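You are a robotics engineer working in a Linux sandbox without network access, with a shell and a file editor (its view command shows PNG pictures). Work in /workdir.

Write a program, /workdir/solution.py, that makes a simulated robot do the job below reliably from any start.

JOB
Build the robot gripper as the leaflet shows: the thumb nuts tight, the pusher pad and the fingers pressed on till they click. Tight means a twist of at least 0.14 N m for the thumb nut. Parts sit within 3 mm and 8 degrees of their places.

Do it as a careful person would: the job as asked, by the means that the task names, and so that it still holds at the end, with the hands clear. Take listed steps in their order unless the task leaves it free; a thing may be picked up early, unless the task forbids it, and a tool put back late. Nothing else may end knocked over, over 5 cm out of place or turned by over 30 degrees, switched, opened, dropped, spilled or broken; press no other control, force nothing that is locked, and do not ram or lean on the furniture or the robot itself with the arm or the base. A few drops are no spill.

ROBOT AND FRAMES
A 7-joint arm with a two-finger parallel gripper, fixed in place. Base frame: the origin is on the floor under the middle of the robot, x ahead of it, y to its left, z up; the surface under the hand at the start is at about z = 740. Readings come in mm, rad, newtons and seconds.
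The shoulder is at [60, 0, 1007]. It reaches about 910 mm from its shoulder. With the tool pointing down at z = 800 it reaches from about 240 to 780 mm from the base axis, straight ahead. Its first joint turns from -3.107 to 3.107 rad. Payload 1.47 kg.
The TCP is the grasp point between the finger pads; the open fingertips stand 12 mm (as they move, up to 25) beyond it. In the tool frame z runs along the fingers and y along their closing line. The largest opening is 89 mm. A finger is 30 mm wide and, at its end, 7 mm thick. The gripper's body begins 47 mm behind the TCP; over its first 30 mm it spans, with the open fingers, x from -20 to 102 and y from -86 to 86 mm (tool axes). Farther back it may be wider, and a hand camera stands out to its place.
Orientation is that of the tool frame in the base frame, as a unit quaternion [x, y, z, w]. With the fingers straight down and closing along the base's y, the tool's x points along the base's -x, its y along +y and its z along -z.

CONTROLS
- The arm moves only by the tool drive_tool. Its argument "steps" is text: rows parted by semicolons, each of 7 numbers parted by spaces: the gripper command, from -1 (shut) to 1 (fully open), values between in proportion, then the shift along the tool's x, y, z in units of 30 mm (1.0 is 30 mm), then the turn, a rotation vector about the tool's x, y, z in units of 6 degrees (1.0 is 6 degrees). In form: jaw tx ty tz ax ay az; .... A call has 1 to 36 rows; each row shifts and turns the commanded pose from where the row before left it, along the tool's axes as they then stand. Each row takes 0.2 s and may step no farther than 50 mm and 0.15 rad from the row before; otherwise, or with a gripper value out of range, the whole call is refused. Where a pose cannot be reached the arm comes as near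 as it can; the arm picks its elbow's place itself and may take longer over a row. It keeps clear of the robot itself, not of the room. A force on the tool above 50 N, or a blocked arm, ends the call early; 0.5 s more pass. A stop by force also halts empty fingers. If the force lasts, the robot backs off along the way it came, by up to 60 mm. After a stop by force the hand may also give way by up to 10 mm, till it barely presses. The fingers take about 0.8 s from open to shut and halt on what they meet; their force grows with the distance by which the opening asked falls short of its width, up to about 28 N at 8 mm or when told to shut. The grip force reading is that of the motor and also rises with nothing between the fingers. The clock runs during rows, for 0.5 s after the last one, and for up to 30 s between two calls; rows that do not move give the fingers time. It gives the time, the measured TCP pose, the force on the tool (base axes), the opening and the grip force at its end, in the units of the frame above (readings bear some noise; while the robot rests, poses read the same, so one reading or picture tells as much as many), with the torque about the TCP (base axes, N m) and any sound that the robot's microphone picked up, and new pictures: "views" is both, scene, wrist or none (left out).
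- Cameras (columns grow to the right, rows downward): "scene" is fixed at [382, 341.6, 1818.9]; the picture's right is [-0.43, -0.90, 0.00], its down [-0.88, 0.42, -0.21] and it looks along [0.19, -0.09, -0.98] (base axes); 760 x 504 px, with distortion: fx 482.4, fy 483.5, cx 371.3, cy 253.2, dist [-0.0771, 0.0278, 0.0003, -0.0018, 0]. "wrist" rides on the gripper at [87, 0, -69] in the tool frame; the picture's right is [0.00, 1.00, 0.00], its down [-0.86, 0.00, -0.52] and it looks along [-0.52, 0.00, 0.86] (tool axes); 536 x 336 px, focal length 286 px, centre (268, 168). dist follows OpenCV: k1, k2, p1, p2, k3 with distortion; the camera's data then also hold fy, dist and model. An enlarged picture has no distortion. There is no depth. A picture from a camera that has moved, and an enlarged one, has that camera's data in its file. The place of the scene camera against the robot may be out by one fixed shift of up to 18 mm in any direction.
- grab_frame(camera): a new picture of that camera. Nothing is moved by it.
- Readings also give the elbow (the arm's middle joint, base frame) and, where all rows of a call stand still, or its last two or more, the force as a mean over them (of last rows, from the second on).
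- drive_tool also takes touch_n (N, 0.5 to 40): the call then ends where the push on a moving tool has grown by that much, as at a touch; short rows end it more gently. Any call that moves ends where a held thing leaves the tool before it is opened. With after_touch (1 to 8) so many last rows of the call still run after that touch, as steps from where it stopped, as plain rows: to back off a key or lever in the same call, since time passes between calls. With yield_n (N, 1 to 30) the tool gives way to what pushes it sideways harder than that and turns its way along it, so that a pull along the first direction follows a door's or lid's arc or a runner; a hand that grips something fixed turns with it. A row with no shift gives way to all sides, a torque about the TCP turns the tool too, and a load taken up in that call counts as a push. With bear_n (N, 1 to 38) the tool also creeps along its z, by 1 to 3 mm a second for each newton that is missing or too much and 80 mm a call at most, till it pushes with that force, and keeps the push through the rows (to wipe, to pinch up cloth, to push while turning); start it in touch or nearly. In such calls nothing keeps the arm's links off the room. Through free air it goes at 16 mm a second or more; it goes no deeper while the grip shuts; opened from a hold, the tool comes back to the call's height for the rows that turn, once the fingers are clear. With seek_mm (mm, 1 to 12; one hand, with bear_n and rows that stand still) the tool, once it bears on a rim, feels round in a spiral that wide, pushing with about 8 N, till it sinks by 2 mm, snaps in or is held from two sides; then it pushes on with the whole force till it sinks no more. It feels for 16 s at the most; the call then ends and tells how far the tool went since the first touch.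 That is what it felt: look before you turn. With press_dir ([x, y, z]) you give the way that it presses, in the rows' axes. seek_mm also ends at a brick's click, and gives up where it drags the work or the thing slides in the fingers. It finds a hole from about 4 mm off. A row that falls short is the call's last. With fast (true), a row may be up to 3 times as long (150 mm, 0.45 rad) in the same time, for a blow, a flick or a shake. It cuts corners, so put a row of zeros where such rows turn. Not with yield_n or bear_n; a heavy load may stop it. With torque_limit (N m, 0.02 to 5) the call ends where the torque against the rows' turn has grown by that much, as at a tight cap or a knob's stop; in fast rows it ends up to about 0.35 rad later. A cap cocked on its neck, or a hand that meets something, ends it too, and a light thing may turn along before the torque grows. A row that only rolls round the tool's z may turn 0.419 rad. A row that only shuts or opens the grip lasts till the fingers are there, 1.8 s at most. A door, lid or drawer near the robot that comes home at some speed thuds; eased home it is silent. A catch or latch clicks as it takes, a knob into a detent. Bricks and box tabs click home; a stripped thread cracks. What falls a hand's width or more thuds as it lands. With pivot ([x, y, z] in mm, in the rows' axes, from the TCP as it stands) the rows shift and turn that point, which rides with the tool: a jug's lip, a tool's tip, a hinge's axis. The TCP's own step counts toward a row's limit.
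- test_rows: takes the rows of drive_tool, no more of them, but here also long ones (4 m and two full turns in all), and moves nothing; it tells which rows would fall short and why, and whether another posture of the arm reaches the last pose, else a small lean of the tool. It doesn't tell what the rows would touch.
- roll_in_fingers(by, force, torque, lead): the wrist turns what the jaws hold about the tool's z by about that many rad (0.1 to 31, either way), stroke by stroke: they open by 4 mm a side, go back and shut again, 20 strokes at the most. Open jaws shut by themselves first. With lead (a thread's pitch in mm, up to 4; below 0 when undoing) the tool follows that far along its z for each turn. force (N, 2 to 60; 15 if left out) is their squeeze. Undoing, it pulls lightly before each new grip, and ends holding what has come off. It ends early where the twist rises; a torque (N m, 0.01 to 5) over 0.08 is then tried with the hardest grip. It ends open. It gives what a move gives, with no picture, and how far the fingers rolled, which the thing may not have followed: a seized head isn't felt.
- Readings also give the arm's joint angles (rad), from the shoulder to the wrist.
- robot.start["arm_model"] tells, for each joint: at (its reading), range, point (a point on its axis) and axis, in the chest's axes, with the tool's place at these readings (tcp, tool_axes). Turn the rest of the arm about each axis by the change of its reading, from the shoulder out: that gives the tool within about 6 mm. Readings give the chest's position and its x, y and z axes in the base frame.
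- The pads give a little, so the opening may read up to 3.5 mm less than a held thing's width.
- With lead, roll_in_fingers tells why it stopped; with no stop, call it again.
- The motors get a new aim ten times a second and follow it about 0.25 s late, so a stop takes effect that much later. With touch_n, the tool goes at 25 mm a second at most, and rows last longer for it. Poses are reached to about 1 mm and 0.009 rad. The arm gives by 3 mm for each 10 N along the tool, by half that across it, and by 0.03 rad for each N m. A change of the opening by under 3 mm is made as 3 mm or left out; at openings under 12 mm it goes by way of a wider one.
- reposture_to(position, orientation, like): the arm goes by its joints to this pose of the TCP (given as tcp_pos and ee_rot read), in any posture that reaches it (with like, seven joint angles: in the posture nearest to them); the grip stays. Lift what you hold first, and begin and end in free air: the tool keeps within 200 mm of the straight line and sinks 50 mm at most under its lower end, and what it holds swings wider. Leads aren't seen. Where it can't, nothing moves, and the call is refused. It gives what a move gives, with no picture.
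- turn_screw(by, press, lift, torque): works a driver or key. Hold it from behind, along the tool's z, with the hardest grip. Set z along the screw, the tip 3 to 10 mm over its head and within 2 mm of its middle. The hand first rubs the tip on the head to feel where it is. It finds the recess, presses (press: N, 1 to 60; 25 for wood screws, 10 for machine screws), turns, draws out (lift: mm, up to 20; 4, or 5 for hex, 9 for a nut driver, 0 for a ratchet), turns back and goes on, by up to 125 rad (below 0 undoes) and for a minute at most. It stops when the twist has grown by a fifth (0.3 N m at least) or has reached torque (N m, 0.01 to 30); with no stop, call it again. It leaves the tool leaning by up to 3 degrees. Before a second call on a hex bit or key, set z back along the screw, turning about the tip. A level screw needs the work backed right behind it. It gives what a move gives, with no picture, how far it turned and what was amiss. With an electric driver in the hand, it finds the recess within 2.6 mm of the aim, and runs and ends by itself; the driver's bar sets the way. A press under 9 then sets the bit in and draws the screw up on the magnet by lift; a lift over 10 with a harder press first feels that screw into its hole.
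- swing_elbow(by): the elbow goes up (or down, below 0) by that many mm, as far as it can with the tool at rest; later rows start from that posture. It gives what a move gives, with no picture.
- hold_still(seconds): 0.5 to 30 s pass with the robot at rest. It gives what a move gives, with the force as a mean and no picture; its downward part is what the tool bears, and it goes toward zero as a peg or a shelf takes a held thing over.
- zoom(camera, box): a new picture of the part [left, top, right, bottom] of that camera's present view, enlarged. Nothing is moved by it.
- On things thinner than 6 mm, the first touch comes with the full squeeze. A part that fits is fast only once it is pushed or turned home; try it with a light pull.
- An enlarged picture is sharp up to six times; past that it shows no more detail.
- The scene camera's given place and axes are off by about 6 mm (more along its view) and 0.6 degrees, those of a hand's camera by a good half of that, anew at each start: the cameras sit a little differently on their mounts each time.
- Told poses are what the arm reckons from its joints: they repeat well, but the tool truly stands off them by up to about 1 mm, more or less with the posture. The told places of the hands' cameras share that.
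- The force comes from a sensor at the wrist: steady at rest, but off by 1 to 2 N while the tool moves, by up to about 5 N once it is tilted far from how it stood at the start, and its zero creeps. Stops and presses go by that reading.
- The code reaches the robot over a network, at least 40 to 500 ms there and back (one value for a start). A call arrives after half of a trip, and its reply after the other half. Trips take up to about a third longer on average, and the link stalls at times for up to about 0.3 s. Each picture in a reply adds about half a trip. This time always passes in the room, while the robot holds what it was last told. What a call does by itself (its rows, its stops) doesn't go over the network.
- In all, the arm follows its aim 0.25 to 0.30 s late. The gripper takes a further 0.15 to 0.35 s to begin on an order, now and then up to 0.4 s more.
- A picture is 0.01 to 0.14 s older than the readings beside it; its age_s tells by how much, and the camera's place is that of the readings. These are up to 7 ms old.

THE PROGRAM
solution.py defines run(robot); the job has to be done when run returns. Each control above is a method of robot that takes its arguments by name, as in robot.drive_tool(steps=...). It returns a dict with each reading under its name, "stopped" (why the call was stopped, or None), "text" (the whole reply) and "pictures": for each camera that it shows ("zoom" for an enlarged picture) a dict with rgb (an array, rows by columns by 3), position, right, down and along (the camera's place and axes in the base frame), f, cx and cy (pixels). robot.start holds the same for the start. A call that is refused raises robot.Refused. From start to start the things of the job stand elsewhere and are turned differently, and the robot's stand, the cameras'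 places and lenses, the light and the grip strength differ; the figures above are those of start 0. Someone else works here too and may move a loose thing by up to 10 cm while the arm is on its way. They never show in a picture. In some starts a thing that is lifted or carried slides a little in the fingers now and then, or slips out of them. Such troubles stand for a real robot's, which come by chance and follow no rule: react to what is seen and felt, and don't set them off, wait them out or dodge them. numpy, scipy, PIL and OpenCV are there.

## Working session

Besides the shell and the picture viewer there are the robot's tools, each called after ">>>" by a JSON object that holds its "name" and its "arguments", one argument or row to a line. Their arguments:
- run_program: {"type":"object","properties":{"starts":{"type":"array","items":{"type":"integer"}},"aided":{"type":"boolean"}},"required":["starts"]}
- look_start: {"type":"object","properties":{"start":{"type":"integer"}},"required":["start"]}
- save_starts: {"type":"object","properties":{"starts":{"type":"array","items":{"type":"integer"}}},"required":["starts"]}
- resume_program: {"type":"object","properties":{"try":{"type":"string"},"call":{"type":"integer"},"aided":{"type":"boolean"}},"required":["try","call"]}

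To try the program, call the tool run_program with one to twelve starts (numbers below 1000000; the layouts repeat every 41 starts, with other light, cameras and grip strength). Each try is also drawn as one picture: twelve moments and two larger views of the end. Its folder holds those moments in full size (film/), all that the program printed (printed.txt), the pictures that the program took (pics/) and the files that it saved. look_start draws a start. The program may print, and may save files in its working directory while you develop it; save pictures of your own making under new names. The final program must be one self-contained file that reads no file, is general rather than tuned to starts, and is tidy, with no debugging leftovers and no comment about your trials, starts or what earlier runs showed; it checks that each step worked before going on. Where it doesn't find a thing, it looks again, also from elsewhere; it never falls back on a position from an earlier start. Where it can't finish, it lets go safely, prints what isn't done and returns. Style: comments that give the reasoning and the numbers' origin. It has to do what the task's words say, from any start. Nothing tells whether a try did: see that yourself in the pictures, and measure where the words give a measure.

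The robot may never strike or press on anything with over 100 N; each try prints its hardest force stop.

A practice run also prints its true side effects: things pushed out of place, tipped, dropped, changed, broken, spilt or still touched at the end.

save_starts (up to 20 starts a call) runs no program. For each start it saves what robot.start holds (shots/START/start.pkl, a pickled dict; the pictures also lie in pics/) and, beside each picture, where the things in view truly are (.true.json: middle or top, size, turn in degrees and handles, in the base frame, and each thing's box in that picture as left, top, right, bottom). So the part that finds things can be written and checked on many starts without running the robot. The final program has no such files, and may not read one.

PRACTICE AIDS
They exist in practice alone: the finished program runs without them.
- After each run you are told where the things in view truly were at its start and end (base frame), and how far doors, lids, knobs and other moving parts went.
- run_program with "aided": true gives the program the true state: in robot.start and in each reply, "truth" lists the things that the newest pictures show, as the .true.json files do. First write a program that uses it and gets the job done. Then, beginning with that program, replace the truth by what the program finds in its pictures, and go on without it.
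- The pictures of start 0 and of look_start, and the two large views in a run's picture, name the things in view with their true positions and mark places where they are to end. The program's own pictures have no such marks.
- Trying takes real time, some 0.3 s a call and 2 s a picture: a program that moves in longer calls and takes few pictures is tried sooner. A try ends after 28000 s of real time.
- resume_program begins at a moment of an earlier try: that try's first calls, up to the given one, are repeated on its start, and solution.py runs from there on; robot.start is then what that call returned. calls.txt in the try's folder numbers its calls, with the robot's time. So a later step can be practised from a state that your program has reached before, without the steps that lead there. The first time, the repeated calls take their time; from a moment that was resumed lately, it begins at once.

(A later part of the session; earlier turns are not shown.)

```bash
cd /workdir && cat src/c_arm.py && cat src/d_job.py
```

```text
# ----------------------------------------------------------------------- arm

SHOULDER = np.array([60.0, 0.0, 1007.0])
FULLY_OPEN = 89.0


def hand(p, heading, lean=0.0):
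    """Tool pose with the fingers down and the camera on the side of heading; lean swings the tips that way."""
    return pose(p, heading, -lean, 180)


def heading_of(T):
    return np.degrees(np.arctan2(T[0, 1], -T[1, 1]))


def bearing(T):
    """Direction of a pose from the shoulder. With this as its heading the last joint is in mid-range."""
    return np.degrees(np.arctan2(T[1, 3] - SHOULDER[1], T[0, 3] - SHOULDER[0]))


def wrist_turn(T):
    return wrap(heading_of(T) - bearing(T))


def in_reach(T):
    """From the arm's model: the wrist lies 247 mm behind the TCP and 76 mm off the tool's axis, at
    most 649 mm from the shoulder; the last joint turns 175 degrees each way. Both get a margin."""
    d = T[:3, 3] - 247 * T[:3, 2] - SHOULDER
    along = d @ T[:3, 2]
    return np.hypot(along, norm(d - along * T[:3, 2]) - 76) < 634 and abs(wrist_turn(T)) < 166


class Arm:
    """Motion by absolute poses, and the camera that rides on the hand."""

    def __init__(self, robot):
        self.robot, self.reading = robot, robot.start
        self.jaw = 1.0
        self.aim = self.at          # the commanded pose, which isn't told and so has to be tracked
        self.correction = np.eye(4)     # from the camera's told pose to its true one
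        self.picture = robot.start["pictures"]["wrist"]
        self.mounts = [inv(self.at) @ View(self.picture, self.correction).told]

    @property
    def at(self):
        T = np.eye(4)
        T[:3, :3] = Rotation.from_quat(self.reading["ee_rot"]).as_matrix()
        T[:3, 3] = self.reading["tcp_pos"]
        return T

    @property
    def opening(self):
        return self.reading["gripper_width"]

    @property
    def mount(self):
        """Tool <- camera as told; the median over all pictures, as each reading is rounded."""
        first = self.mounts[0]
        return first @ nudge(np.median([twist(inv(first) @ M) for M in self.mounts], 0))

    def take(self, reading):
        """Notes the reply to a call after which the commanded pose is where the tool is."""
        self.reading = reading
        self.aim = self.at
        return reading

    def drive(self, poses, **options):
        """One row for each pose. Returns whether the tool got to the last of them."""
        for i in range(0, len(poses), 36):
            rows = []
            for T in poses[i:i + 36]:
                rows.append([self.jaw, *(twist(inv(self.aim) @ T) / (30, 30, 30, 6, 6, 6))])
                self.aim = T
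            steps = "; ".join(" ".join(f"{v:.5f}" for v in row) for row in rows)
            self.reading = self.robot.drive_tool(steps=steps, **options)
            miss = twist(inv(self.aim) @ self.at)
            if self.reading["stopped"] or "bear_n" in options or norm(miss[:3]) > 6 or norm(miss[3:]) > 3:
                self.aim = self.at
                return False
            # The arm settles within 0.3 mm of its aim, so a lasting miss is an error of the tracking.
            self.aim = self.aim @ nudge(0.7 * miss)
        return True

    def path(self, start, goal, step):
        """Poses along the straight line; the hand turns the way that keeps the last joint in range."""
        h0, h1 = (bearing(T) + wrist_turn(T) for T in (start, goal))
        level = pose(yaw=-h0) @ start
        tilt = twist(inv(level) @ pose(yaw=-h1) @ goal)[3:]
        shift = goal[:3, 3] - start[:3, 3]
        n = int(max(norm(shift) / step, (abs(h1 - h0) + norm(tilt)) / 7.5)) + 1
        poses = []
        for t in np.arange(1, n + 1) / n:
            T = pose(yaw=h0 + t * (h1 - h0)) @ level @ nudge(np.r_[0, 0, 0, t * tilt])
            T[:3, 3] = start[:3, 3] + t * shift
            poses.append(T)
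        return poses

    def go(self, *goals, step=35.0, **options):
        """Through the goals; two still rows at the end let the arm settle."""
        poses = []
        for goal in goals:
            poses += self.path(poses[-1] if poses else self.aim, goal, step)
        return self.drive(poses + [poses[-1]] * 2, **options)

    def set_opening(self, opening):
        self.jaw = float(np.clip(2 * opening / FULLY_OPEN - 1, -1, 1))

    def grip(self, opening):
        self.set_opening(opening)
        self.drive([self.aim])

    def unwind(self, T):
        """To T with the elbow up and the forearm unrolled, where the joints have most room."""
        like = [np.radians(bearing(T)), 0.0, 0.0, 1.8, 0.0, 1.2, -np.radians(wrist_turn(T))]
        self.take(self.robot.reposture_to(position=T[:3, 3].tolist(), like=like,
                                          orientation=Rotation.from_matrix(T[:3, :3]).as_quat().tolist()))

    def photo(self, box, opening=None):
        view = View(self.robot.zoom(camera="wrist", box=[float(v) for v in box])["pictures"]["zoom"], self.correction)
        self.mounts.append(inv(self.at) @ view.told)
        view.tool = view.told @ inv(self.mount)
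        view.screens.append((hand_shape(opening or self.opening), view.tool))
        return view

    def photo_of(self, points, margin, opening=None):
        """A picture enlarged (six times at most) so far that the points fill it, with margin mm to spare."""
        whole = View(self.picture, self.correction)
        seen = apply(inv(self.at @ self.mount @ self.correction), points)
        uv, spare = whole.project(seen), margin * whole.f / seen[:, 2].mean()
        low, high = uv.min(0) - spare, uv.max(0) + spare
        size = whole.size * np.clip(((high - low) / whole.size).max(), 1 / 6, 1)
        corner = np.clip((low + high - size) / 2, 0, whole.size - size)
        return self.photo([*corner, *(corner + size)], opening)


# ----------------------------------------------------------------------- job

class Setback(Exception):
    """A step didn't work out."""


@dataclass(eq=False)
class Step:
    kind: Kind
    host: Kind              # what it goes on ...
    host_place: np.ndarray  # ... and where that is in the body's frame
    seat: np.ndarray        # the part's place in the host's frame
    lead_in: float          # how far above the seat it can first touch something
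    done: bool = False

    @property
    def place(self):
        return self.host_place @ self.seat


def leaflet():
    thirds = [pose(yaw=yaw) for yaw in (0, 120, 240)]
    piston = Step(PISTON, BODY, pose(), pose((0, 0, 26)), 38)
    jaws = [Step(JAW, BODY, pose(), third @ pose((35.9, 0, 48)), 16) for third in thirds]
    fingers = [Step(FINGER, JAW, jaw.place, pose((5, 0, 30)), 8) for jaw in jaws]
    return [Step(SPRING, BODY, pose(), pose((0, 0, 26)), 38), piston, *jaws,
            Step(COVER, BODY, pose(), pose((0, 0, 64)), 34),
            *(Step(NUT, STUD, third @ pose((-45, 0, 64)), pose((0, 0, 8)), 9) for third in thirds),
            Step(PAD, PISTON, piston.place, pose((0, 0, 63)), 9), *fingers,
            *(Step(SLEEVE, FINGER, finger.place, pose((-7, 0, 16.1)), 21) for finger in fingers)]


# The survey: (radius from the shoulder, bearings) of tiles of about 380 x 240 mm that overlap by a third.
TILES = ((430, (42, 6, -30)), (575, (-32, -7, 19, 45)), (715, (42, 19, -4, -27)))
TILE_BOX = (100, 0, 436, 210)       # the part of the picture above the open fingers
BOARD = 20.0
UPRIGHT = (3, 3, 0.7, 0, 0, 5)
LET_GO = {SPRING: 15, NUT: 6, PAD: 1.5, FINGER: 1}


class Job:
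    def __init__(self, robot):
        self.robot, self.arm = robot, Arm(robot)
        self.steps = leaflet()
        self.table = 740.0
        self.body = None
        self.tiles, self.leads, self.emptied = [], {}, []

    # ---- finding

    def overlook(self, radius, azimuth):
        self.arm.go(hand(SHOULDER + apply(pose(yaw=azimuth), (min(radius, 720) - 58, 0, 58)), azimuth, 20))

    def survey(self, shift=0):
        self.rise(1000)
        self.arm.unwind(hand(SHOULDER + apply(pose(yaw=20), (380, 0, 58)), 20, 20))
        self.arm.set_opening(FULLY_OPEN)
        self.tiles, self.leads, self.emptied = [], {}, []
        for radius, azimuths in TILES:
            for azimuth in azimuths:
                self.overlook(radius - 6 * abs(shift), azimuth + shift)
                self.tiles.append(self.arm.photo(TILE_BOX))

    def sightings(self, kind, level):
        if (kind, level) not in self.leads:
            found = [s for tile in self.tiles for s in tile.search(kind, kind.shape, self.table + level)]
            self.leads[kind, level] = sorted(found, key=lambda s: -s.support)
        return self.leads[kind, level]

    def examine(self, kind, T):
        view = self.arm.photo_of(kind.box(T), 12)
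        return best_of(view.locate(kind, kind.shape, W, 8, UPRIGHT) for W in kind.look_alikes(T))

    def candidates(self, kind):
        for shift in (None, 0, 10, -10):
            if shift is not None:
                self.survey(shift)
            tried = []
            for level in (0,) if kind is BODY else (BOARD, 0):
                for T, support in self.sightings(kind, level):
                    if support < 0.4 or any(apart(T, E) < 15 for E in tried + self.emptied):
                        continue
                    if kind is not BODY and apart(T, self.body) < 70:
                        continue
                    tried.append(T)
                    if support < 0.65:
                        self.rise(1000)
                        self.arm.set_opening(FULLY_OPEN)
                        self.overlook(apart(T, pose(SHOULDER)), bearing(T))
                        T, support = self.examine(kind, T)
                    if support > 0.38:
                        yield T

    def rise(self, z):
        if self.arm.aim[2, 3] < z - 1:
            T = self.arm.aim
            self.arm.go(T @ pose((0, 0, (z - T[2, 3]) / T[2, 2])))

    def calibrate(self, body):
        arm, views, matches = self.arm, [], []
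        x = np.zeros(12)
        for turn, lean in ((0, 30), (0, 0), (110, 0), (-110, 0)):
            now = body @ nudge(x[6:])
            T = hand(apply(now, (0, 0, 64)), bearing(body) + turn, lean) @ pose((5, 0, -105))
            arm.go(T)
            view = arm.photo_of(apply(now, around(62, 64)), 12)
            seen = view.locate(BODY, BODY.shape, now, 12, (10, 10, 6, 0, 0, 5))
            seen = view.fit(BODY.shape, seen.pose, (3, 3, 3, 1, 1, 1))
            if seen.support < 0.5:
                raise Setback("the body isn't where it was seen")
            views.append(view)
            matches.append(view.match(BODY.shape, seen.pose, 2.5))
            for scale in (50, 10, 2, 0.7, 0.5):
                x = solve(matches, lambda x: [(v, inv(v.told @ nudge(x[:6])) @ body @ nudge(x[6:])) for v in views],
                          (3, 3, 6, 0.4, 0.4, 0.4, 10, 10, 1.5, 0.1, 0.1, 5), x, scale)
            arm.correction = nudge(x[:6])
        self.body = body @ nudge(x[6:])
        self.body = pose(self.body[:3, 3], yaw_of(self.body))
        self.table = self.body[2, 3]
        self.leads = {}
        for tile in self.tiles:
            tile.camera = tile.told @ arm.correction

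    def find_body(self):
        for T in self.candidates(BODY):
            try:
                return self.calibrate(T)
            except Setback:
                pass
        raise Setback("the body wasn't found")

    # ---- the assembly so far

    def assembly(self):
        shape = Shape().include(BODY.shape, pose())
        for step in self.steps:
            if step.done and step.kind is not SPRING:
                shape.include(step.kind.shape, step.place)
        return shape

    def top(self):
        return self.table + max([BODY.height] + [s.place[2, 3] + s.kind.height for s in self.steps if s.done])

    def see_assembly(self, screens=(), opening=None):
        view = self.arm.photo_of(apply(self.body, around(62, 66)), 3, opening)
        body = pose((*self.body[:2, 3], self.table), yaw_of(self.body))
        seen = view.locate(BODY, self.assembly(), body, 4, (2, 2, 0.3, 0, 0, 2), screens)
        if seen.support < 0.35:
            raise Setback("the body isn't where it was")
        self.body = seen.pose

    def see_on_assembly(self, kind, T, sigma, screens=(), opening=None):
        view = self.arm.photo_of(kind.box(T), 5, opening)
        others = [(s.kind.shape, self.body @ s.place) for s in self.steps if s.done and s.kind not in (kind, SPRING)]
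        if kind is not STUD:
            others.append((BODY.shape, self.body))
        return view.locate(kind, kind.shape, T, 3, sigma, [*screens, *others])

    # ---- taking a part

    def plan(self, step, T):
        """(tool pose at the part, the part's pose at the seat) with the least lean and turn of the wrist."""
        kind, seat = step.kind, self.body @ step.place
        for lean in np.arange(0, 41, 5):
            options = []
            for side, tilt in grid((0, 180), (lean, -lean) if kind.period == 360 else lean):
                shift = -7 * np.clip(tilt / 10, -1, 1)
                height = max(kind.tips, kind.floor + (15 - abs(shift)) * np.sin(np.radians(lean)))
                grip = (hand((kind.middle, 0, height), side + 90 * (kind is COVER), tilt)
                        @ pose((-shift, 0, -tip_reach(kind.width))))
                turns = np.arange(0, 360, kind.period or 360)
                picks = [T @ pose(yaw=yaw) @ grip for yaw in turns]
                if not kind.period:
                    picks = [pose(T[:3, 3], bearing(T) - side) @ grip]
                places = [seat @ pose(yaw=yaw) @ grip for yaw in turns]
                pick, place = (min(poses, key=lambda P: abs(wrist_turn(P))) for poses in (picks, places))
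                if in_reach(pick) and in_reach(raised(pick, 30)) and in_reach(place) and in_reach(raised(place, 80)):
                    options.append((max(abs(wrist_turn(pick)), abs(wrist_turn(place))), pick, place, grip))
            if options:
                return min(options, key=lambda option: option[0])[1:]
        return None

    def travel(self, goal, floor):
        """To the goal, the way there with the TCP no lower than floor."""
        def lifted(T):
            return T @ pose((0, 0, (floor - T[2, 3]) / T[2, 2] if T[2, 3] < floor else 0))
        self.arm.go(lifted(self.arm.aim), lifted(goal), goal)

    def holds(self, kind):
        return abs(self.arm.opening - kind.width + 1) < 3.5

    def fetch(self, step):
        kind, arm = step.kind, self.arm
        for T in self.candidates(kind):
            plan = self.plan(step, T)
            if plan is None:
                continue
            arm.set_opening(min(kind.width + 24, FULLY_OPEN))
            self.travel(plan[0] @ pose((0, 0, -70)), self.top() + 45)
            self.emptied.append(T)
            T, support = self.examine(kind, T)
            plan = self.plan(step, T)
            if support < 0.38 or plan is None:
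                continue
            pick, place, grip = plan
            if abs(wrist_turn(pick) - wrist_turn(arm.aim)) > 20:
                arm.go(pick @ pose((0, 0, -70)))
            if arm.go(pick @ pose((0, 0, -30)), pick, step=10, touch_n=6):
                arm.grip(0)
                held = inv(arm.at) @ pick @ inv(grip)
                if self.holds(kind):
                    arm.go(raised(pick, 30), step=15)
                    return held, inv(self.body @ step.place) @ place @ inv(grip)
            arm.grip(kind.width + 24)
            arm.go(pick @ pose((0, 0, -70)))
        raise Setback(f"no {kind.name} was found")

    # ---- putting it on

    def in_hand(self, kind, held):
        if not self.holds(kind):
            raise Setback(f"the {kind.name} slipped out of the fingers")
        view = self.arm.photo_of(kind.box(self.arm.at @ held), 4, kind.width)
        seen = view.locate(kind, kind.shape, view.tool @ held, 4, (1.5, 1.5, 0.7, 1, 1, 1))
        return inv(view.tool) @ seen.pose

    def sink(self, goal, force, row):
        """Straight down to the goal, or till the push has grown by force. Returns the height left."""
        self.arm.drive(self.arm.path(self.arm.aim, goal, row) + [goal], touch_n=force)
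        return self.arm.at[2, 3] - goal[2, 3]

    def insert(self, step, goal):
        """Lowers the held part till it is as far down as it goes by itself."""
        kind, arm = step.kind, self.arm
        rest = raised(goal, LET_GO.get(kind, 0))
        if kind is SPRING:
            return self.sink(rest, 5, 2) < 2
        if kind is SLEEVE:
            return self.sink(raised(rest, -4), 22, 2) < 12
        for force in (5, 10):
            if self.sink(raised(rest, -3), force, 2) < 5:
                return True
        down = arm.aim[2, :3] * -1
        arm.drive([arm.aim] * 3, bear_n=8, seek_mm=3, press_dir=down.tolist())
        return arm.at[2, 3] - rest[2, 3] < 2

    def press_on_top(self, kind, T):
        arm = self.arm
        spot = apply(T, (-7 * (kind is FINGER), 0, kind.height + tip_reach(0)))
        top = hand(spot, heading_of(arm.aim))
        arm.set_opening(0)
        arm.go(raised(top, 30), raised(top, 20), step=10)
        self.sink(raised(top, -14), 32, 1.5)
        snapped = "snap" in arm.reading["text"]
        arm.go(raised(top, 40))
        return snapped

    def tighten(self, T):
        arm = self.arm
        grip = hand(apply(T, (0, 0, 5 + tip_reach(NUT.width))), bearing(T))
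        arm.set_opening(NUT.width + 12)
        arm.go(raised(grip, 25))
        arm.go(grip, step=5, touch_n=5)
        for _ in range(6):
            reply = arm.take(self.robot.roll_in_fingers(by=31, force=15, torque=0.2, lead=1.0))
            if reply["stopped"]:
                break
        arm.set_opening(arm.opening)
        arm.go(raised(arm.aim, 55))
        return "torque asked" in (reply["stopped"] or "")

    def fit_part(self, step):
        kind, arm = step.kind, self.arm
        held, turn = self.fetch(step)
        seat = self.body @ step.place @ turn
        hover = raised(seat, self.top() + 25 - seat[2, 3]) @ inv(held)
        if kind is COVER:
            hover = pose(apply(pose(yaw=heading_of(hover)), (-90, 0, 0))) @ hover
        self.travel(hover, hover[2, 3])
        held = self.in_hand(kind, held)
        screens = [(kind.shape, arm.at @ held)]
        self.see_assembly(screens, kind.width)
        host = self.body @ step.host_place
        if step.host is not BODY:
            seen = self.see_on_assembly(step.host, host, (1, 1, 0.3, 0, 0, 1), screens, kind.width)
            if seen.support > 0.4:
                host = seen.pose
        seat = host @ step.seat
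        goal = seat @ turn @ inv(held)
        arm.go(raised(goal, hover[2, 3] - goal[2, 3]), raised(goal, step.lead_in + 8), raised(goal, step.lead_in + 4))
        if not self.insert(step, goal):
            raise Setback(f"the {kind.name} doesn't go in")
        snapped = "snap" in arm.reading["text"]
        if kind in (PAD, FINGER) and not snapped:
            self.sink(raised(goal, -8), 30, 1)
            snapped = "snap" in arm.reading["text"]
            arm.go(raised(arm.at, 1))
        arm.grip(kind.width + (3 if kind is COVER else 12))
        arm.go(raised(arm.aim, 25), step=12)
        arm.set_opening(60)
        arm.go(raised(goal, 55))
        if kind is NUT:
            self.see_on_assembly(kind, raised(seat, 6), (0.5, 0.5, 2, 0, 0, 0))
            self.tighten(raised(seat, 6))
        if kind in (PAD, FINGER) and not snapped:
            self.press_on_top(kind, seat)
        seen = self.see_on_assembly(kind, seat, (1 if kind is JAW else 0.5, 0.5, 2, 0, 0, 2))
        step.seen = twist(inv(seat) @ seen.pose)
        if kind is NUT:
            arm.unwind(hand(raised(arm.aim, 30)[:3, 3], bearing(arm.aim)))
        step.done = True


def run(robot):
    job = Job(robot)
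    job.find_body()
    for step in job.steps:
        job.fit_part(step)
```

```bash
cd /workdir && cat dev/trace.py dev/hook.py dev/vl.py dev/t1.py; ls runs | tail -20; ls runs/015*
```

```text
# ---- dev tracing
import os
class Spy:
    def __init__(s,r,n0=0): s.r=r; s.start=r.start; s.Refused=r.Refused; s.n=n0; s.last=r.start; s.truth=r.start.get('truth')
    def __getattr__(s,name):
        f=getattr(s.r,name)
        def g(**k):
            s.n+=1
            o=f(**k)
            if o.get('truth'): s.truth=o['truth']
            if 'tcp_pos' in o:
                opt={a:b for a,b in k.items() if a not in('steps','position','orientation','like')}
                snd=[l for l in o['text'].split('\n') if 'sound' in l.lower() or 'hear' in l.lower() or 'click' in l.lower()]
                LOG(f"  #{s.n} {name[:5]} {k['steps'].count(';')+1 if 'steps' in k else ''} {opt or ''} t={o['clock']:.0f} p={np.array(o['tcp_pos'])} F={np.array(o['ft_force'])} w={o['gripper_width']} {(o['stopped'] or '').replace('the force on the tool changed by as much as was asked','TOUCH').split('; the commanded')[0]} {snd or ''}")
                if opt and set(opt)-{'touch_n'}: LOG('     TEXT',o['text'].split('chest axes')[-1].replace('\n',' | ')[50:600])
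            return o
        return g
_log=open('trace.txt','w')
def LOG(*a): print(*a,file=_log,flush=True)
T0=time.time(); _n=[0]; SPY=[None]
_locate=View.locate
def locate(self,kind,shape,T,reach,sigma,screens=()):
    s=_locate(self,kind,shape,T,reach,sigma,screens); _n[0]+=1
    LOG(f"  v{_n[0]:03d} {kind.name} sup={s.support:.2f} at={s.pose[:3,3]} yaw={yaw_of(s.pose):.1f} d={twist(inv(T)@s.pose)} px/mm={self.scale(T):.1f}")
    im=draw(self,[(shape,s.pose,screens)]); cv2.putText(im,f'{_n[0]} {kind.name} {s.support:.2f}',(4,16),0,.55,(255,255,0),2)
    cv2.imwrite(f'v{_n[0]:03d}.jpg',im[...,::-1])
    pickle.dump((self,kind.name,shape,T,reach,sigma,screens) if 0 else dict(rgb=self.rgb,f=self.f,centre=self.centre,camera=self.camera,told=self.told,tool=self.tool,kind=kind.name,T=T,pose=s.pose,reach=reach,sigma=sigma,shape=vars(shape),screens=[(vars(a),b) for a,b in [*self.screens,*screens]]),open(f'v{_n[0]:03d}.pkl','wb'))
    return s
View.locate=locate
ALLK=[BODY,SPRING,PISTON,JAW,COVER,NUT,PAD,FINGER,SLEEVE]
def dump(job,i):
    a=job.arm
    st=dict(i=i,n=SPY[0].n,jaw=a.jaw,aim=a.aim,correction=a.correction,picture=a.picture,mounts=a.mounts,table=job.table,body=job.body,
      tiles=[dict(rgb=t.rgb,f=t.f,cx=t.centre[0]+.5,cy=t.centre[1]+.5,right=t.told[:3,0],down=t.told[:3,1],along=t.told[:3,2],position=t.told[:3,3]) for t in job.tiles],
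      emptied=job.emptied,done=[s.done for s in job.steps])
    pickle.dump(st,open(f'state{i:02d}.pkl','wb'))
    LOG(f'=== step {i} {job.steps[i].kind.name if i<len(job.steps) else "end"} at call {SPY[0].n}')
def load(robot,path):
    st=pickle.load(open(path,'rb'))
    robot.start=dict(robot.start); robot.start['pictures']={'wrist':st['picture']}; robot.n=st['n']
    job=Job(robot); a=job.arm
    for k in ('jaw','aim','correction','mounts'): setattr(a,k,st[k])
    job.table,job.body=st['table'],st['body']; job.tiles=[View(t,a.correction) for t in st['tiles']]
    job.emptied=st['emptied']
    for s,p in zip(job.steps,st['done']): s.done=p
    return job,st['i']
def run(robot):
    robot=SPY[0]=Spy(robot)
    if RESUME: job,first=load(robot,RESUME)
    else:
        job=Job(robot); job.find_body(); first=0
        LOG('cal',twist(job.arm.correction),'body',job.body[:3,3],yaw_of(job.body))
    for i in range(first,min(LAST+1,len(job.steps))):
        dump(job,i); s=job.steps[i]
        job.fit_part(s)
        LOG('placed',s.kind.name,getattr(s,'seen',None),'J',np.array(job.arm.reading['joint angles']),'real',int(time.time()-T0))
    dump(job,min(LAST+1,len(job.steps)))


# ---- dev hooks
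import pickle, time
np.set_printoptions(precision=2,suppress=True,linewidth=200)
def draw(view,items,scale=1):
    im=cv2.resize(view.rgb,None,fx=scale,fy=scale,interpolation=cv2.INTER_CUBIC)
    for k,it in enumerate(items):
        P,u,n=view.edges(*it)
        for p in u: cv2.circle(im,tuple(np.round(((p+.5)*scale-.5)*16).astype(int)),16,[(255,0,255),(0,255,0),(0,255,255)][k%3],-1,cv2.LINE_AA,4)
    return im
def save(ims,path,cols=2):
    h=max(i.shape[0] for i in ims);w=max(i.shape[1] for i in ims); m=np.zeros((h*((len(ims)+cols-1)//cols),w*cols,3),np.uint8)
    for k,i in enumerate(ims): m[k//cols*h:k//cols*h+i.shape[0],k%cols*w:k%cols*w+i.shape[1]]=i
    cv2.imwrite(path,m[...,::-1])
KINDS={'gripper body':BODY,'red spring':SPRING,'piston':PISTON,'base jaw':JAW,'gripper cover':COVER,'thumb nut':NUT,'pusher pad':PAD,'gripper finger':FINGER,'grip sleeve':SLEEVE}
import sys,glob
exec(open('/workdir/src/a_geometry.py').read()+open('/workdir/src/b_vision.py').read()+open('/workdir/src/c_arm.py').read()+open('/workdir/dev/hook.py').read())
ALLK=[BODY,STUD,SPRING,PISTON,JAW,COVER,NUT,PAD,FINGER,SLEEVE]; BYNAME={k.name:k for k in ALLK}
def shp(d):
    s=Shape(); s.__dict__.update(d); return s
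def loadv(f):
    d=pickle.load(open(f,'rb')); t=d['told']
    v=View(dict(rgb=d['rgb'],f=d['f'],cx=d['centre'][0]+.5,cy=d['centre'][1]+.5,right=t[:3,0],down=t[:3,1],along=t[:3,2],position=t[:3,3]),inv(t)@d['camera'])
    v.tool=d['tool']; v.screens=[(shp(a),b) for a,b in d['screens']]; v.d=d; v.kind=BYNAME[d['kind']]; v.shape=shp(d['shape'])
    return v
import sys
exec(open('src/a_geometry.py').read()+open('src/b_vision.py').read()+open('src/c_arm.py').read()+open('dev/hook.py').read())
for s in map(int,sys.argv[1:]):
    L=pickle.load(open(f'runs/010_start{s}/log.pkl','rb'))
    truth={}
    for l in L:
        for t in l[2]: truth[(t['name'],tuple(t['centre']))]=t
    truth=list(truth.values())
    views=[View(l[0],np.eye(4)) for l in L]
    drawn=[[] for v in views]
    for name,k in KINDS.items():
        t0=time.time(); out=[]
        T=[t for t in truth if t['name']==name]
        hit=set()
        for i,v in enumerate(views):
            for z in ((740,) if k is BODY else (760,)):
                for f in v.search(k,k.shape,z):
                    d=[norm(f.pose[:2,3]-t['centre'][:2]) for t in T]
                    if d and min(d)<12:
                        j=int(np.argmin(d)); hit.add(j)
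                        dy=wrap(yaw_of(f.pose)-T[j]['yaw']-(90 if k.period==120 else 0),k.period) if k.period else 0
                        out.append(f'[{i}:{j} {f.support:.2f} d{min(d):.0f} y{dy:.0f}]')
                    else: out.append(f'(F{i} {f.support:.2f} {f.pose[0,3]:.0f},{f.pose[1,3]:.0f})')
                    if f.support>0.35: drawn[i].append((k.shape,f.pose))
        print(s,k.name,f'{len(hit)}/{len(T)} {time.time()-t0:.1f}s',' '.join(out))
    save([draw(v,d) for v,d in zip(views,drawn)],f'/tmp/m{s}.png',3)
005_start0
006_start0
007_start0
008_start11
008_start18
009_start1
010_start0
010_start15
010_start16
010_start2
010_start3
010_start5
011_start0
012_start0
013_start0
014_start0
015_start1
015_start2
015_start3
015_start4
runs/015_start1:
calls.txt
film
film.png
pics
printed.txt
solution.py
state00.pkl
state01.pkl
state02.pkl
state03.pkl
state04.pkl
state05.pkl
state06.pkl
state07.pkl
state08.pkl
trace.txt
v001.jpg
v001.pkl
v002.jpg
v002.pkl
v003.jpg
v003.pkl
v004.jpg
v004.pkl
v005.jpg
v005.pkl
v006.jpg
v006.pkl
v007.jpg
v007.pkl
v008.jpg
v008.pkl
v009.jpg
v009.pkl
v010.jpg
v010.pkl
v011.jpg
v011.pkl
v012.jpg
v012.pkl
v013.jpg
v013.pkl
v014.jpg
v014.pkl
v015.jpg
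v015.pkl
v016.jpg
v016.pkl
v017.jpg
v017.pkl
v018.jpg
v018.pkl
v019.jpg
v019.pkl
v020.jpg
v020.pkl
v021.jpg
v021.pkl
v022.jpg
v022.pkl
v023.jpg
v023.pkl
v024.jpg
v024.pkl
v025.jpg
v025.pkl
v026.jpg
v026.pkl
v027.jpg
v027.pkl
v028.jpg
v028.pkl
v029.jpg
v029.pkl
v030.jpg
v030.pkl
v031.jpg
v031.pkl
v032.jpg
v032.pkl
v033.jpg
v033.pkl
v034.jpg
v034.pkl
v035.jpg
v035.pkl
v036.jpg
v036.pkl
v037.jpg
v037.pkl
v038.jpg
v038.pkl
v039.jpg
v039.pkl
v040.jpg
v040.pkl
v041.jpg
v041.pkl
v042.jpg
v042.pkl
v043.jpg
v043.pkl
v044.jpg
v044.pkl
v045.jpg
v045.pkl
v046.jpg
v046.pkl
v047.jpg
v047.pkl
v048.jpg
v048.pkl
v049.jpg
v049.pkl
v050.jpg
v050.pkl
v051.jpg
v051.pkl
v052.jpg
v052.pkl
v053.jpg
v053.pkl
v054.jpg
v054.pkl
v055.jpg
v055.pkl
v056.jpg
v056.pkl
v057.jpg
v057.pkl
v058.jpg
v058.pkl
v059.jpg
v059.pkl
v060.jpg
v060.pkl
v061.jpg
v061.pkl

runs/015_start2:
calls.txt
film
film.png
pics
printed.txt
solution.py
state00.pkl
state01.pkl
state02.pkl
state03.pkl
state04.pkl
state05.pkl
trace.txt
v001.jpg
v001.pkl
v002.jpg
v002.pkl
v003.jpg
v003.pkl
v004.jpg
v004.pkl
v005.jpg
v005.pkl
v006.jpg
v006.pkl
v007.jpg
v007.pkl
v008.jpg
v008.pkl
v009.jpg
v009.pkl
v010.jpg
v010.pkl
v011.jpg
v011.pkl
v012.jpg
v012.pkl
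v013.jpg
v013.pkl
v014.jpg
v014.pkl
v015.jpg
v015.pkl
v016.jpg
v016.pkl
v017.jpg
v017.pkl
v018.jpg
v018.pkl
v019.jpg
v019.pkl
v020.jpg
v020.pkl
v021.jpg
v021.pkl
v022.jpg
v022.pkl
v023.jpg
v023.pkl
v024.jpg
v024.pkl
v025.jpg
v025.pkl
v026.jpg
v026.pkl
v027.jpg
v027.pkl
v028.jpg
v028.pkl
v029.jpg
v029.pkl
v030.jpg
v030.pkl

runs/015_start3:
calls.txt
film
film.png
pics
printed.txt
solution.py
state00.pkl
state01.pkl
state02.pkl
state03.pkl
state04.pkl
state05.pkl
state06.pkl
state07.pkl
state08.pkl
state09.pkl
state10.pkl
state11.pkl
state12.pkl
state13.pkl
state14.pkl
state15.pkl
trace.txt
v001.jpg
v001.pkl
v002.jpg
v002.pkl
v003.jpg
v003.pkl
v004.jpg
v004.pkl
v005.jpg
v005.pkl
v006.jpg
v006.pkl
v007.jpg
v007.pkl
v008.jpg
v008.pkl
v009.jpg
v009.pkl
v010.jpg
v010.pkl
v011.jpg
v011.pkl
v012.jpg
v012.pkl
v013.jpg
v013.pkl
v014.jpg
v014.pkl
v015.jpg
v015.pkl
v016.jpg
v016.pkl
v017.jpg
v017.pkl
v018.jpg
v018.pkl
v019.jpg
v019.pkl
v020.jpg
v020.pkl
v021.jpg
v021.pkl
v022.jpg
v022.pkl
v023.jpg
v023.pkl
v024.jpg
v024.pkl
v025.jpg
v025.pkl
v026.jpg
v026.pkl
v027.jpg
v027.pkl
v028.jpg
v028.pkl
v029.jpg
v029.pkl
v030.jpg
v030.pkl
v031.jpg
v031.pkl
v032.jpg
v032.pkl
v033.jpg
v033.pkl
v034.jpg
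v034.pkl
v035.jpg
v035.pkl
v036.jpg
v036.pkl
v037.jpg
v037.pkl
v038.jpg
v038.pkl
v039.jpg
v039.pkl
v040.jpg
v040.pkl
v041.jpg
v041.pkl
v042.jpg
v042.pkl
v043.jpg
v043.pkl
v044.jpg
v044.pkl
v045.jpg
v045.pkl
v046.jpg
v046.pkl
v047.jpg
v047.pkl
v048.jpg
v048.pkl
v049.jpg
v049.pkl
v050.jpg
v050.pkl
v051.jpg
v051.pkl
v052.jpg
v052.pkl
v053.jpg
v053.pkl
v054.jpg
v054.pkl
v055.jpg
v055.pkl
v056.jpg
v056.pkl
v057.jpg
v057.pkl
v058.jpg
v058.pkl
v059.jpg
v059.pkl
v060.jpg
v060.pkl
v061.jpg
v061.pkl
v062.jpg
v062.pkl
v063.jpg
v063.pkl
v064.jpg
v064.pkl
v065.jpg
v065.pkl
v066.jpg
v066.pkl
v067.jpg
v067.pkl
v068.jpg
v068.pkl
v069.jpg
v069.pkl
v070.jpg
v070.pkl
v071.jpg
v071.pkl
v072.jpg
v072.pkl
v073.jpg
v073.pkl
v074.jpg
v074.pkl
v075.jpg
v075.pkl
v076.jpg
v076.pkl
v077.jpg
v077.pkl
v078.jpg
v078.pkl
v079.jpg
v079.pkl
v080.jpg
v080.pkl
v081.jpg
v081.pkl
v082.jpg
v082.pkl
v083.jpg
v083.pkl
v084.jpg
v084.pkl

runs/015_start4:
calls.txt
film
film.png
pics
printed.txt
solution.py
state00.pkl
state01.pkl
state02.pkl
state03.pkl
state04.pkl
state05.pkl
state06.pkl
state07.pkl
state08.pkl
state09.pkl
state10.pkl
state11.pkl
state12.pkl
state13.pkl
state14.pkl
state15.pkl
state16.pkl
trace.txt
v001.jpg
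v001.pkl
v002.jpg
v002.pkl
v003.jpg
v003.pkl
v004.jpg
v004.pkl
v005.jpg
v005.pkl
v006.jpg
v006.pkl
v007.jpg
v007.pkl
v008.jpg
v008.pkl
v009.jpg
v009.pkl
v010.jpg
v010.pkl
v011.jpg
v011.pkl
v012.jpg
v012.pkl
v013.jpg
v013.pkl
v014.jpg
v014.pkl
v015.jpg
v015.pkl
v016.jpg
v016.pkl
v017.jpg
v017.pkl
v018.jpg
v018.pkl
v019.jpg
v019.pkl
v020.jpg
v020.pkl
v021.jpg
v021.pkl
v022.jpg
v022.pkl
v023.jpg
v023.pkl
v024.jpg
v024.pkl
v025.jpg
v025.pkl
v026.jpg
v026.pkl
v027.jpg
v027.pkl
v028.jpg
v028.pkl
v029.jpg
v029.pkl
v030.jpg
v030.pkl
v031.jpg
v031.pkl
v032.jpg
v032.pkl
v033.jpg
v033.pkl
v034.jpg
v034.pkl
v035.jpg
v035.pkl
v036.jpg
v036.pkl
v037.jpg
v037.pkl
v038.jpg
v038.pkl
v039.jpg
v039.pkl
v040.jpg
v040.pkl
v041.jpg
v041.pkl
v042.jpg
v042.pkl
v043.jpg
v043.pkl
v044.jpg
v044.pkl
v045.jpg
v045.pkl
v046.jpg
v046.pkl
v047.jpg
v047.pkl
v048.jpg
v048.pkl
v049.jpg
v049.pkl
v050.jpg
v050.pkl
v051.jpg
v051.pkl
v052.jpg
v052.pkl
v053.jpg
v053.pkl
v054.jpg
v054.pkl
v055.jpg
v055.pkl
v056.jpg
v056.pkl
v057.jpg
v057.pkl
v058.jpg
v058.pkl
v059.jpg
v059.pkl
v060.jpg
v060.pkl
v061.jpg
v061.pkl
v062.jpg
v062.pkl
v063.jpg
v063.pkl
v064.jpg
v064.pkl
v065.jpg
v065.pkl
v066.jpg
v066.pkl
v067.jpg
v067.pkl
v068.jpg
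v068.pkl
v069.jpg
v069.pkl
v070.jpg
v070.pkl
v071.jpg
v071.pkl
v072.jpg
v072.pkl
v073.jpg
v073.pkl
v074.jpg
v074.pkl
v075.jpg
v075.pkl
v076.jpg
v076.pkl
v077.jpg
v077.pkl
v078.jpg
v078.pkl
v079.jpg
v079.pkl
v080.jpg
v080.pkl
v081.jpg
v081.pkl
v082.jpg
v082.pkl
v083.jpg
v083.pkl
v084.jpg
v084.pkl
v085.jpg
v085.pkl
v086.jpg
v086.pkl
v087.jpg
v087.pkl
```

View /workdir/start0/pics/000_scene.png

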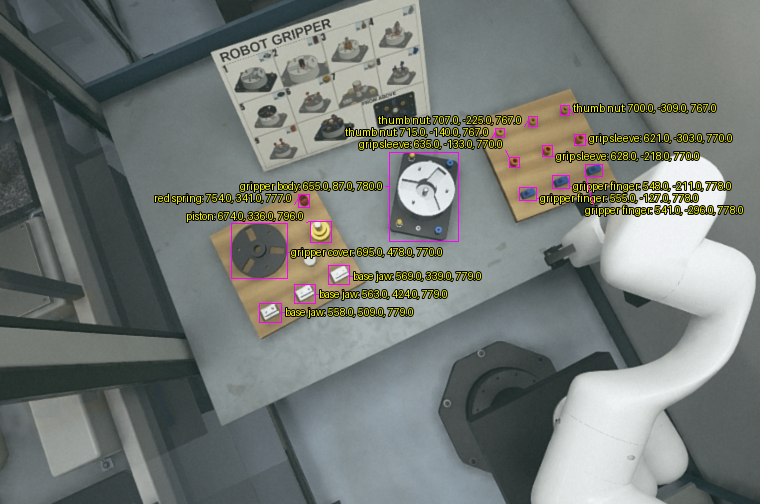

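View /workdir/runs/015_start4/film.png

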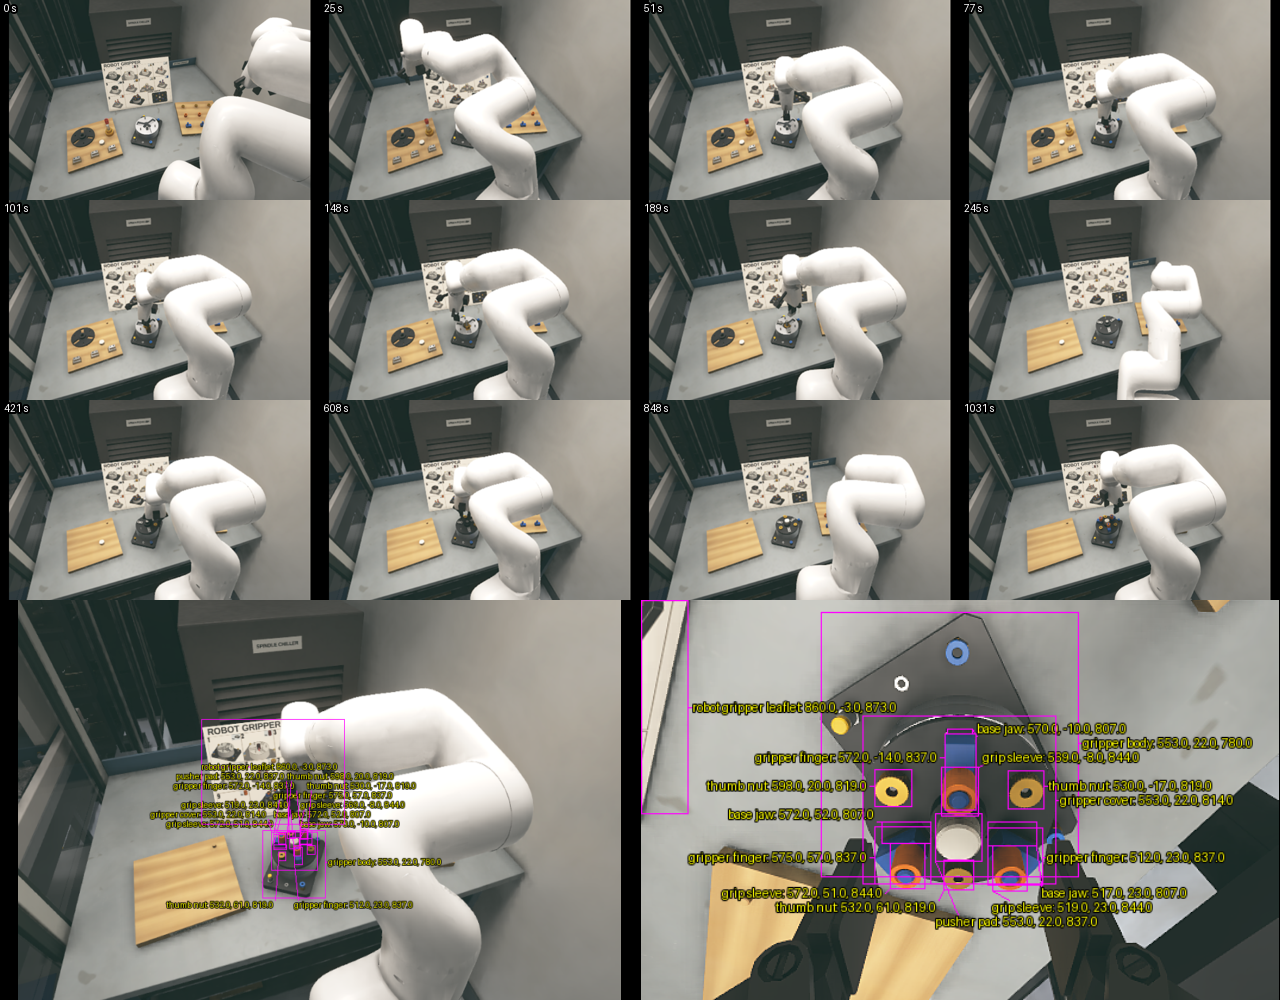

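```bash
cd /workdir && cut -c1-190 runs/015_start4/trace.txt | sed -n '18,75p'; nproc; free -g
```

```text
  v003 body sup=0.92 at=[555.27  23.02 740.99] yaw=57.8 d=[0.66 0.01 0.04 0.   0.   0.01] px/mm=1.9
  #30 drive 32  t=51 p=[553.1  18.2 910.8] F=[-0.1  0.   0.4] w=88.9  
  v004 body sup=0.94 at=[554.91  22.78 740.99] yaw=57.8 d=[-0.13  0.    0.05 -0.    0.   -0.03] px/mm=2.0
cal [-0.31  2.31 -2.32  0.2   0.19 -0.34] body [554.93  22.87 740.93] 58.00941023015258
=== step 0 spring at call 31
  #32 drive 22  t=58 p=[670.9 233.1 880. ] F=[0.2 0.3 0.3] w=44.1  
  v005 spring sup=0.79 at=[671.25 232.83 760.69] yaw=-0.0 d=[ 0.15 -0.27 -0.25  0.    0.    0.  ] px/mm=5.4
  #34 drive 11 {'touch_n': 6} t=62 p=[671.1 232.9 809.3] F=[0.1 0.  0.1] w=44.1  
  #35 drive 1  t=64 p=[671.2 232.8 809.5] F=[0.5 0.3 0.5] w=19.2  
  #36 drive 5  t=65 p=[671.6 232.8 839.5] F=[0.3 0.3 0.1] w=19.2  
  #37 drive 12  t=68 p=[554.4  22.9 894.9] F=[-0.1  0.2  0.4] w=19.2  
  v006 spring sup=0.62 at=[554.85  23.22 847.1 ] yaw=58.1 d=[ 0.61  0.09  1.13  0.57  0.14 -0.  ] px/mm=6.5
  v007 body sup=0.93 at=[554.84  22.9  740.83] yaw=58.0 d=[-0.03  0.09 -0.09  0.    0.   -0.01] px/mm=2.2
  #40 drive 6  t=70 p=[554.1  22.4 857.1] F=[0.2 0.2 0.1] w=19.2  
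  #41 drive 15 {'touch_n': 5} t=74 p=[554.4  22.6 828.6] F=[ 0.1 -0.1  0.1] w=19.2  
  #42 drive 1  t=75 p=[554.4  22.5 828.9] F=[ 0.5 -0.1  0.9] w=32.5  
  #43 drive 5  t=77 p=[553.9  22.3 853.6] F=[0.  0.  0.2] w=32.5  
  #44 drive 3  t=78 p=[554.6  21.9 869.4] F=[0.  0.3 0.2] w=59.5  
  v008 spring sup=0.83 at=[554.28  22.91 765.06] yaw=58.0 d=[-0.29  0.48 -1.78  0.    0.    0.  ] px/mm=7.0
placed spring [-0.29  0.48 -1.78  0.    0.    0.  ] J [-0.01  0.2   0.05  2.1  -0.02  0.84 -0.95] real 143
=== step 1 piston at call 45
  #46 drive 10  t=83 p=[592.4 224.9 902.9] F=[-0.3 -0.1  0.1] w=39.5  
  v009 piston sup=0.76 at=[591.85 225.16 760.56] yaw=-0.0 d=[-0.18  0.29 -0.42  0.    0.    0.  ] px/mm=3.0
  #48 drive 11 {'touch_n': 6} t=87 p=[592.2 225.  832.6] F=[-0.1  0.   0.5] w=39.5  
  #49 drive 1  t=89 p=[592.1 225.1 832.7] F=[-0.1  0.1  0.3] w=16.1  
  #50 drive 4  t=90 p=[591.6 224.8 862.5] F=[ 0.3  0.  -2.9] w=16.1  
  #51 drive 11  t=93 p=[555.   23.7 919.5] F=[ 0.2 -0.1 -2.9] w=16.1  
  v010 piston sup=0.74 at=[555.16  23.75 847.59] yaw=58.0 d=[0.52 0.03 0.42 0.1  0.06 0.  ] px/mm=3.1
  v011 body sup=0.89 at=[554.72  22.81 740.91] yaw=58.0 d=[-0.14  0.05 -0.01  0.    0.    0.03] px/mm=2.2
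  #54 drive 5  t=95 p=[554.5  22.8 880.8] F=[ 0.  -0.3 -2.7] w=16.1  
  #55 drive 24 {'touch_n': 5} t=100 p=[555.   23.1 839. ] F=[ 0.3 -0.1 -1.8] w=16.1 stopped in row 24: TOUCH 
  #56 drive 1  t=102 p=[554.9  23.2 839. ] F=[ 0.2 -0.2  0.2] w=28.3  
  #57 drive 5  t=104 p=[554.7  23.  863.6] F=[-0.1  0.2  0.3] w=28.3  
  #58 drive 3  t=105 p=[554.7  22.7 893.8] F=[ 0.1 -0.1  0.3] w=60.5  
  v012 piston sup=0.90 at=[554.57  22.66 766.46] yaw=58.0 d=[-0.21  0.05 -0.45  0.    0.   -0.  ] px/mm=3.5
placed piston [-0.21  0.05 -0.45  0.    0.   -0.  ] J [-0.    0.16  0.05  2.06 -0.01  0.92 -0.95] real 195
=== step 2 jaw at call 59
  #60 drive 23  t=126 p=[478.2 304.9 874.1] F=[ 0.1 -0.1  0. ] w=38.5  
  v013 jaw sup=0.71 at=[477.86 309.33 761.2 ] yaw=-84.5 d=[ 0.14 -0.41  0.19  0.    0.   -0.16] px/mm=3.7
  v014 jaw sup=0.56 at=[478.8  299.48 761.03] yaw=95.5 d=[-0.04  0.45  0.03  0.    0.   -0.2 ] px/mm=3.8
  #62 drive 10 {'touch_n': 6} t=130 p=[478.  304.8 804. ] F=[0.  0.4 0.1] w=38.5  
  #63 drive 1  t=131 p=[478.1 304.9 804.1] F=[0.  0.5 0.1] w=14.0  
  #64 drive 5  t=133 p=[478.7 303.7 834.2] F=[ 0.2  0.2 -1.9] w=14.0  
  #65 drive 26  t=139 p=[575.9  56.7 907. ] F=[ 0.   0.3 -1.5] w=14.0  
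  v015 jaw sup=0.88 at=[573.99  53.48 864.18] yaw=57.7 d=[ 0.58 -0.07  0.04  0.24 -0.13 -0.11] px/mm=4.3
  v016 body sup=0.89 at=[554.92  22.91 740.92] yaw=58.0 d=[ 0.19 -0.11 -0.    0.    0.   -0.01] px/mm=2.4
  #68 drive 6  t=141 p=[575.8  56.6 851.2] F=[-0.4  0.1 -1.6] w=14.0  
  #69 drive 13 {'touch_n': 5} t=144 p=[576.1  56.8 832. ] F=[-0.1  0.4 -0.1] w=14.0 stopped in row 13: TOUCH 
  #70 drive 1  t=146 p=[576.1  56.8 832.1] F=[0.  0.4 0.1] w=25.5  
  #71 drive 5  t=147 p=[576.5  56.6 857. ] F=[-0.3  0.2  0. ] w=25.5  
  #72 drive 3  t=148 p=[576.   56.8 886.8] F=[-0.3  0.2  0. ] w=59.5  
  v017 jaw sup=0.91 at=[573.9  53.  789.2] yaw=58.2 d=[-0.32 -0.16  0.28  0.    0.    0.18] px/mm=4.5
placed jaw [-0.32 -0.16  0.28  0.    0.    0.18] J [ 0.02  0.25  0.1   1.97 -0.04  0.92 -0.88] real 282
=== step 3 jaw at call 73
  #74 drive 10  t=152 p=[486.5 220.4 874.2] F=[-0.1  0.3  0.3] w=37.4  
  v018 jaw sup=0.82 at=[486.61 224.65 760.8 ] yaw=-84.4 d=[ 0.12  0.17 -0.15  0.    0.   -0.05] px/mm=3.8
  v019 jaw sup=0.71 at=[487.57 214.75 760.89] yaw=95.5 d=[-0.07 -0.14 -0.06  0.    0.   -0.16] px/mm=3.7
  #76 drive 11 {'touch_n': 6} t=156 p=[487.4 220.1 803.3] F=[0.  0.1 0. ] w=37.4  
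2
               total        used        free      shared  buff/cache   available
Mem:               3           0           3           0           0           3
Swap:              0           0           0
```

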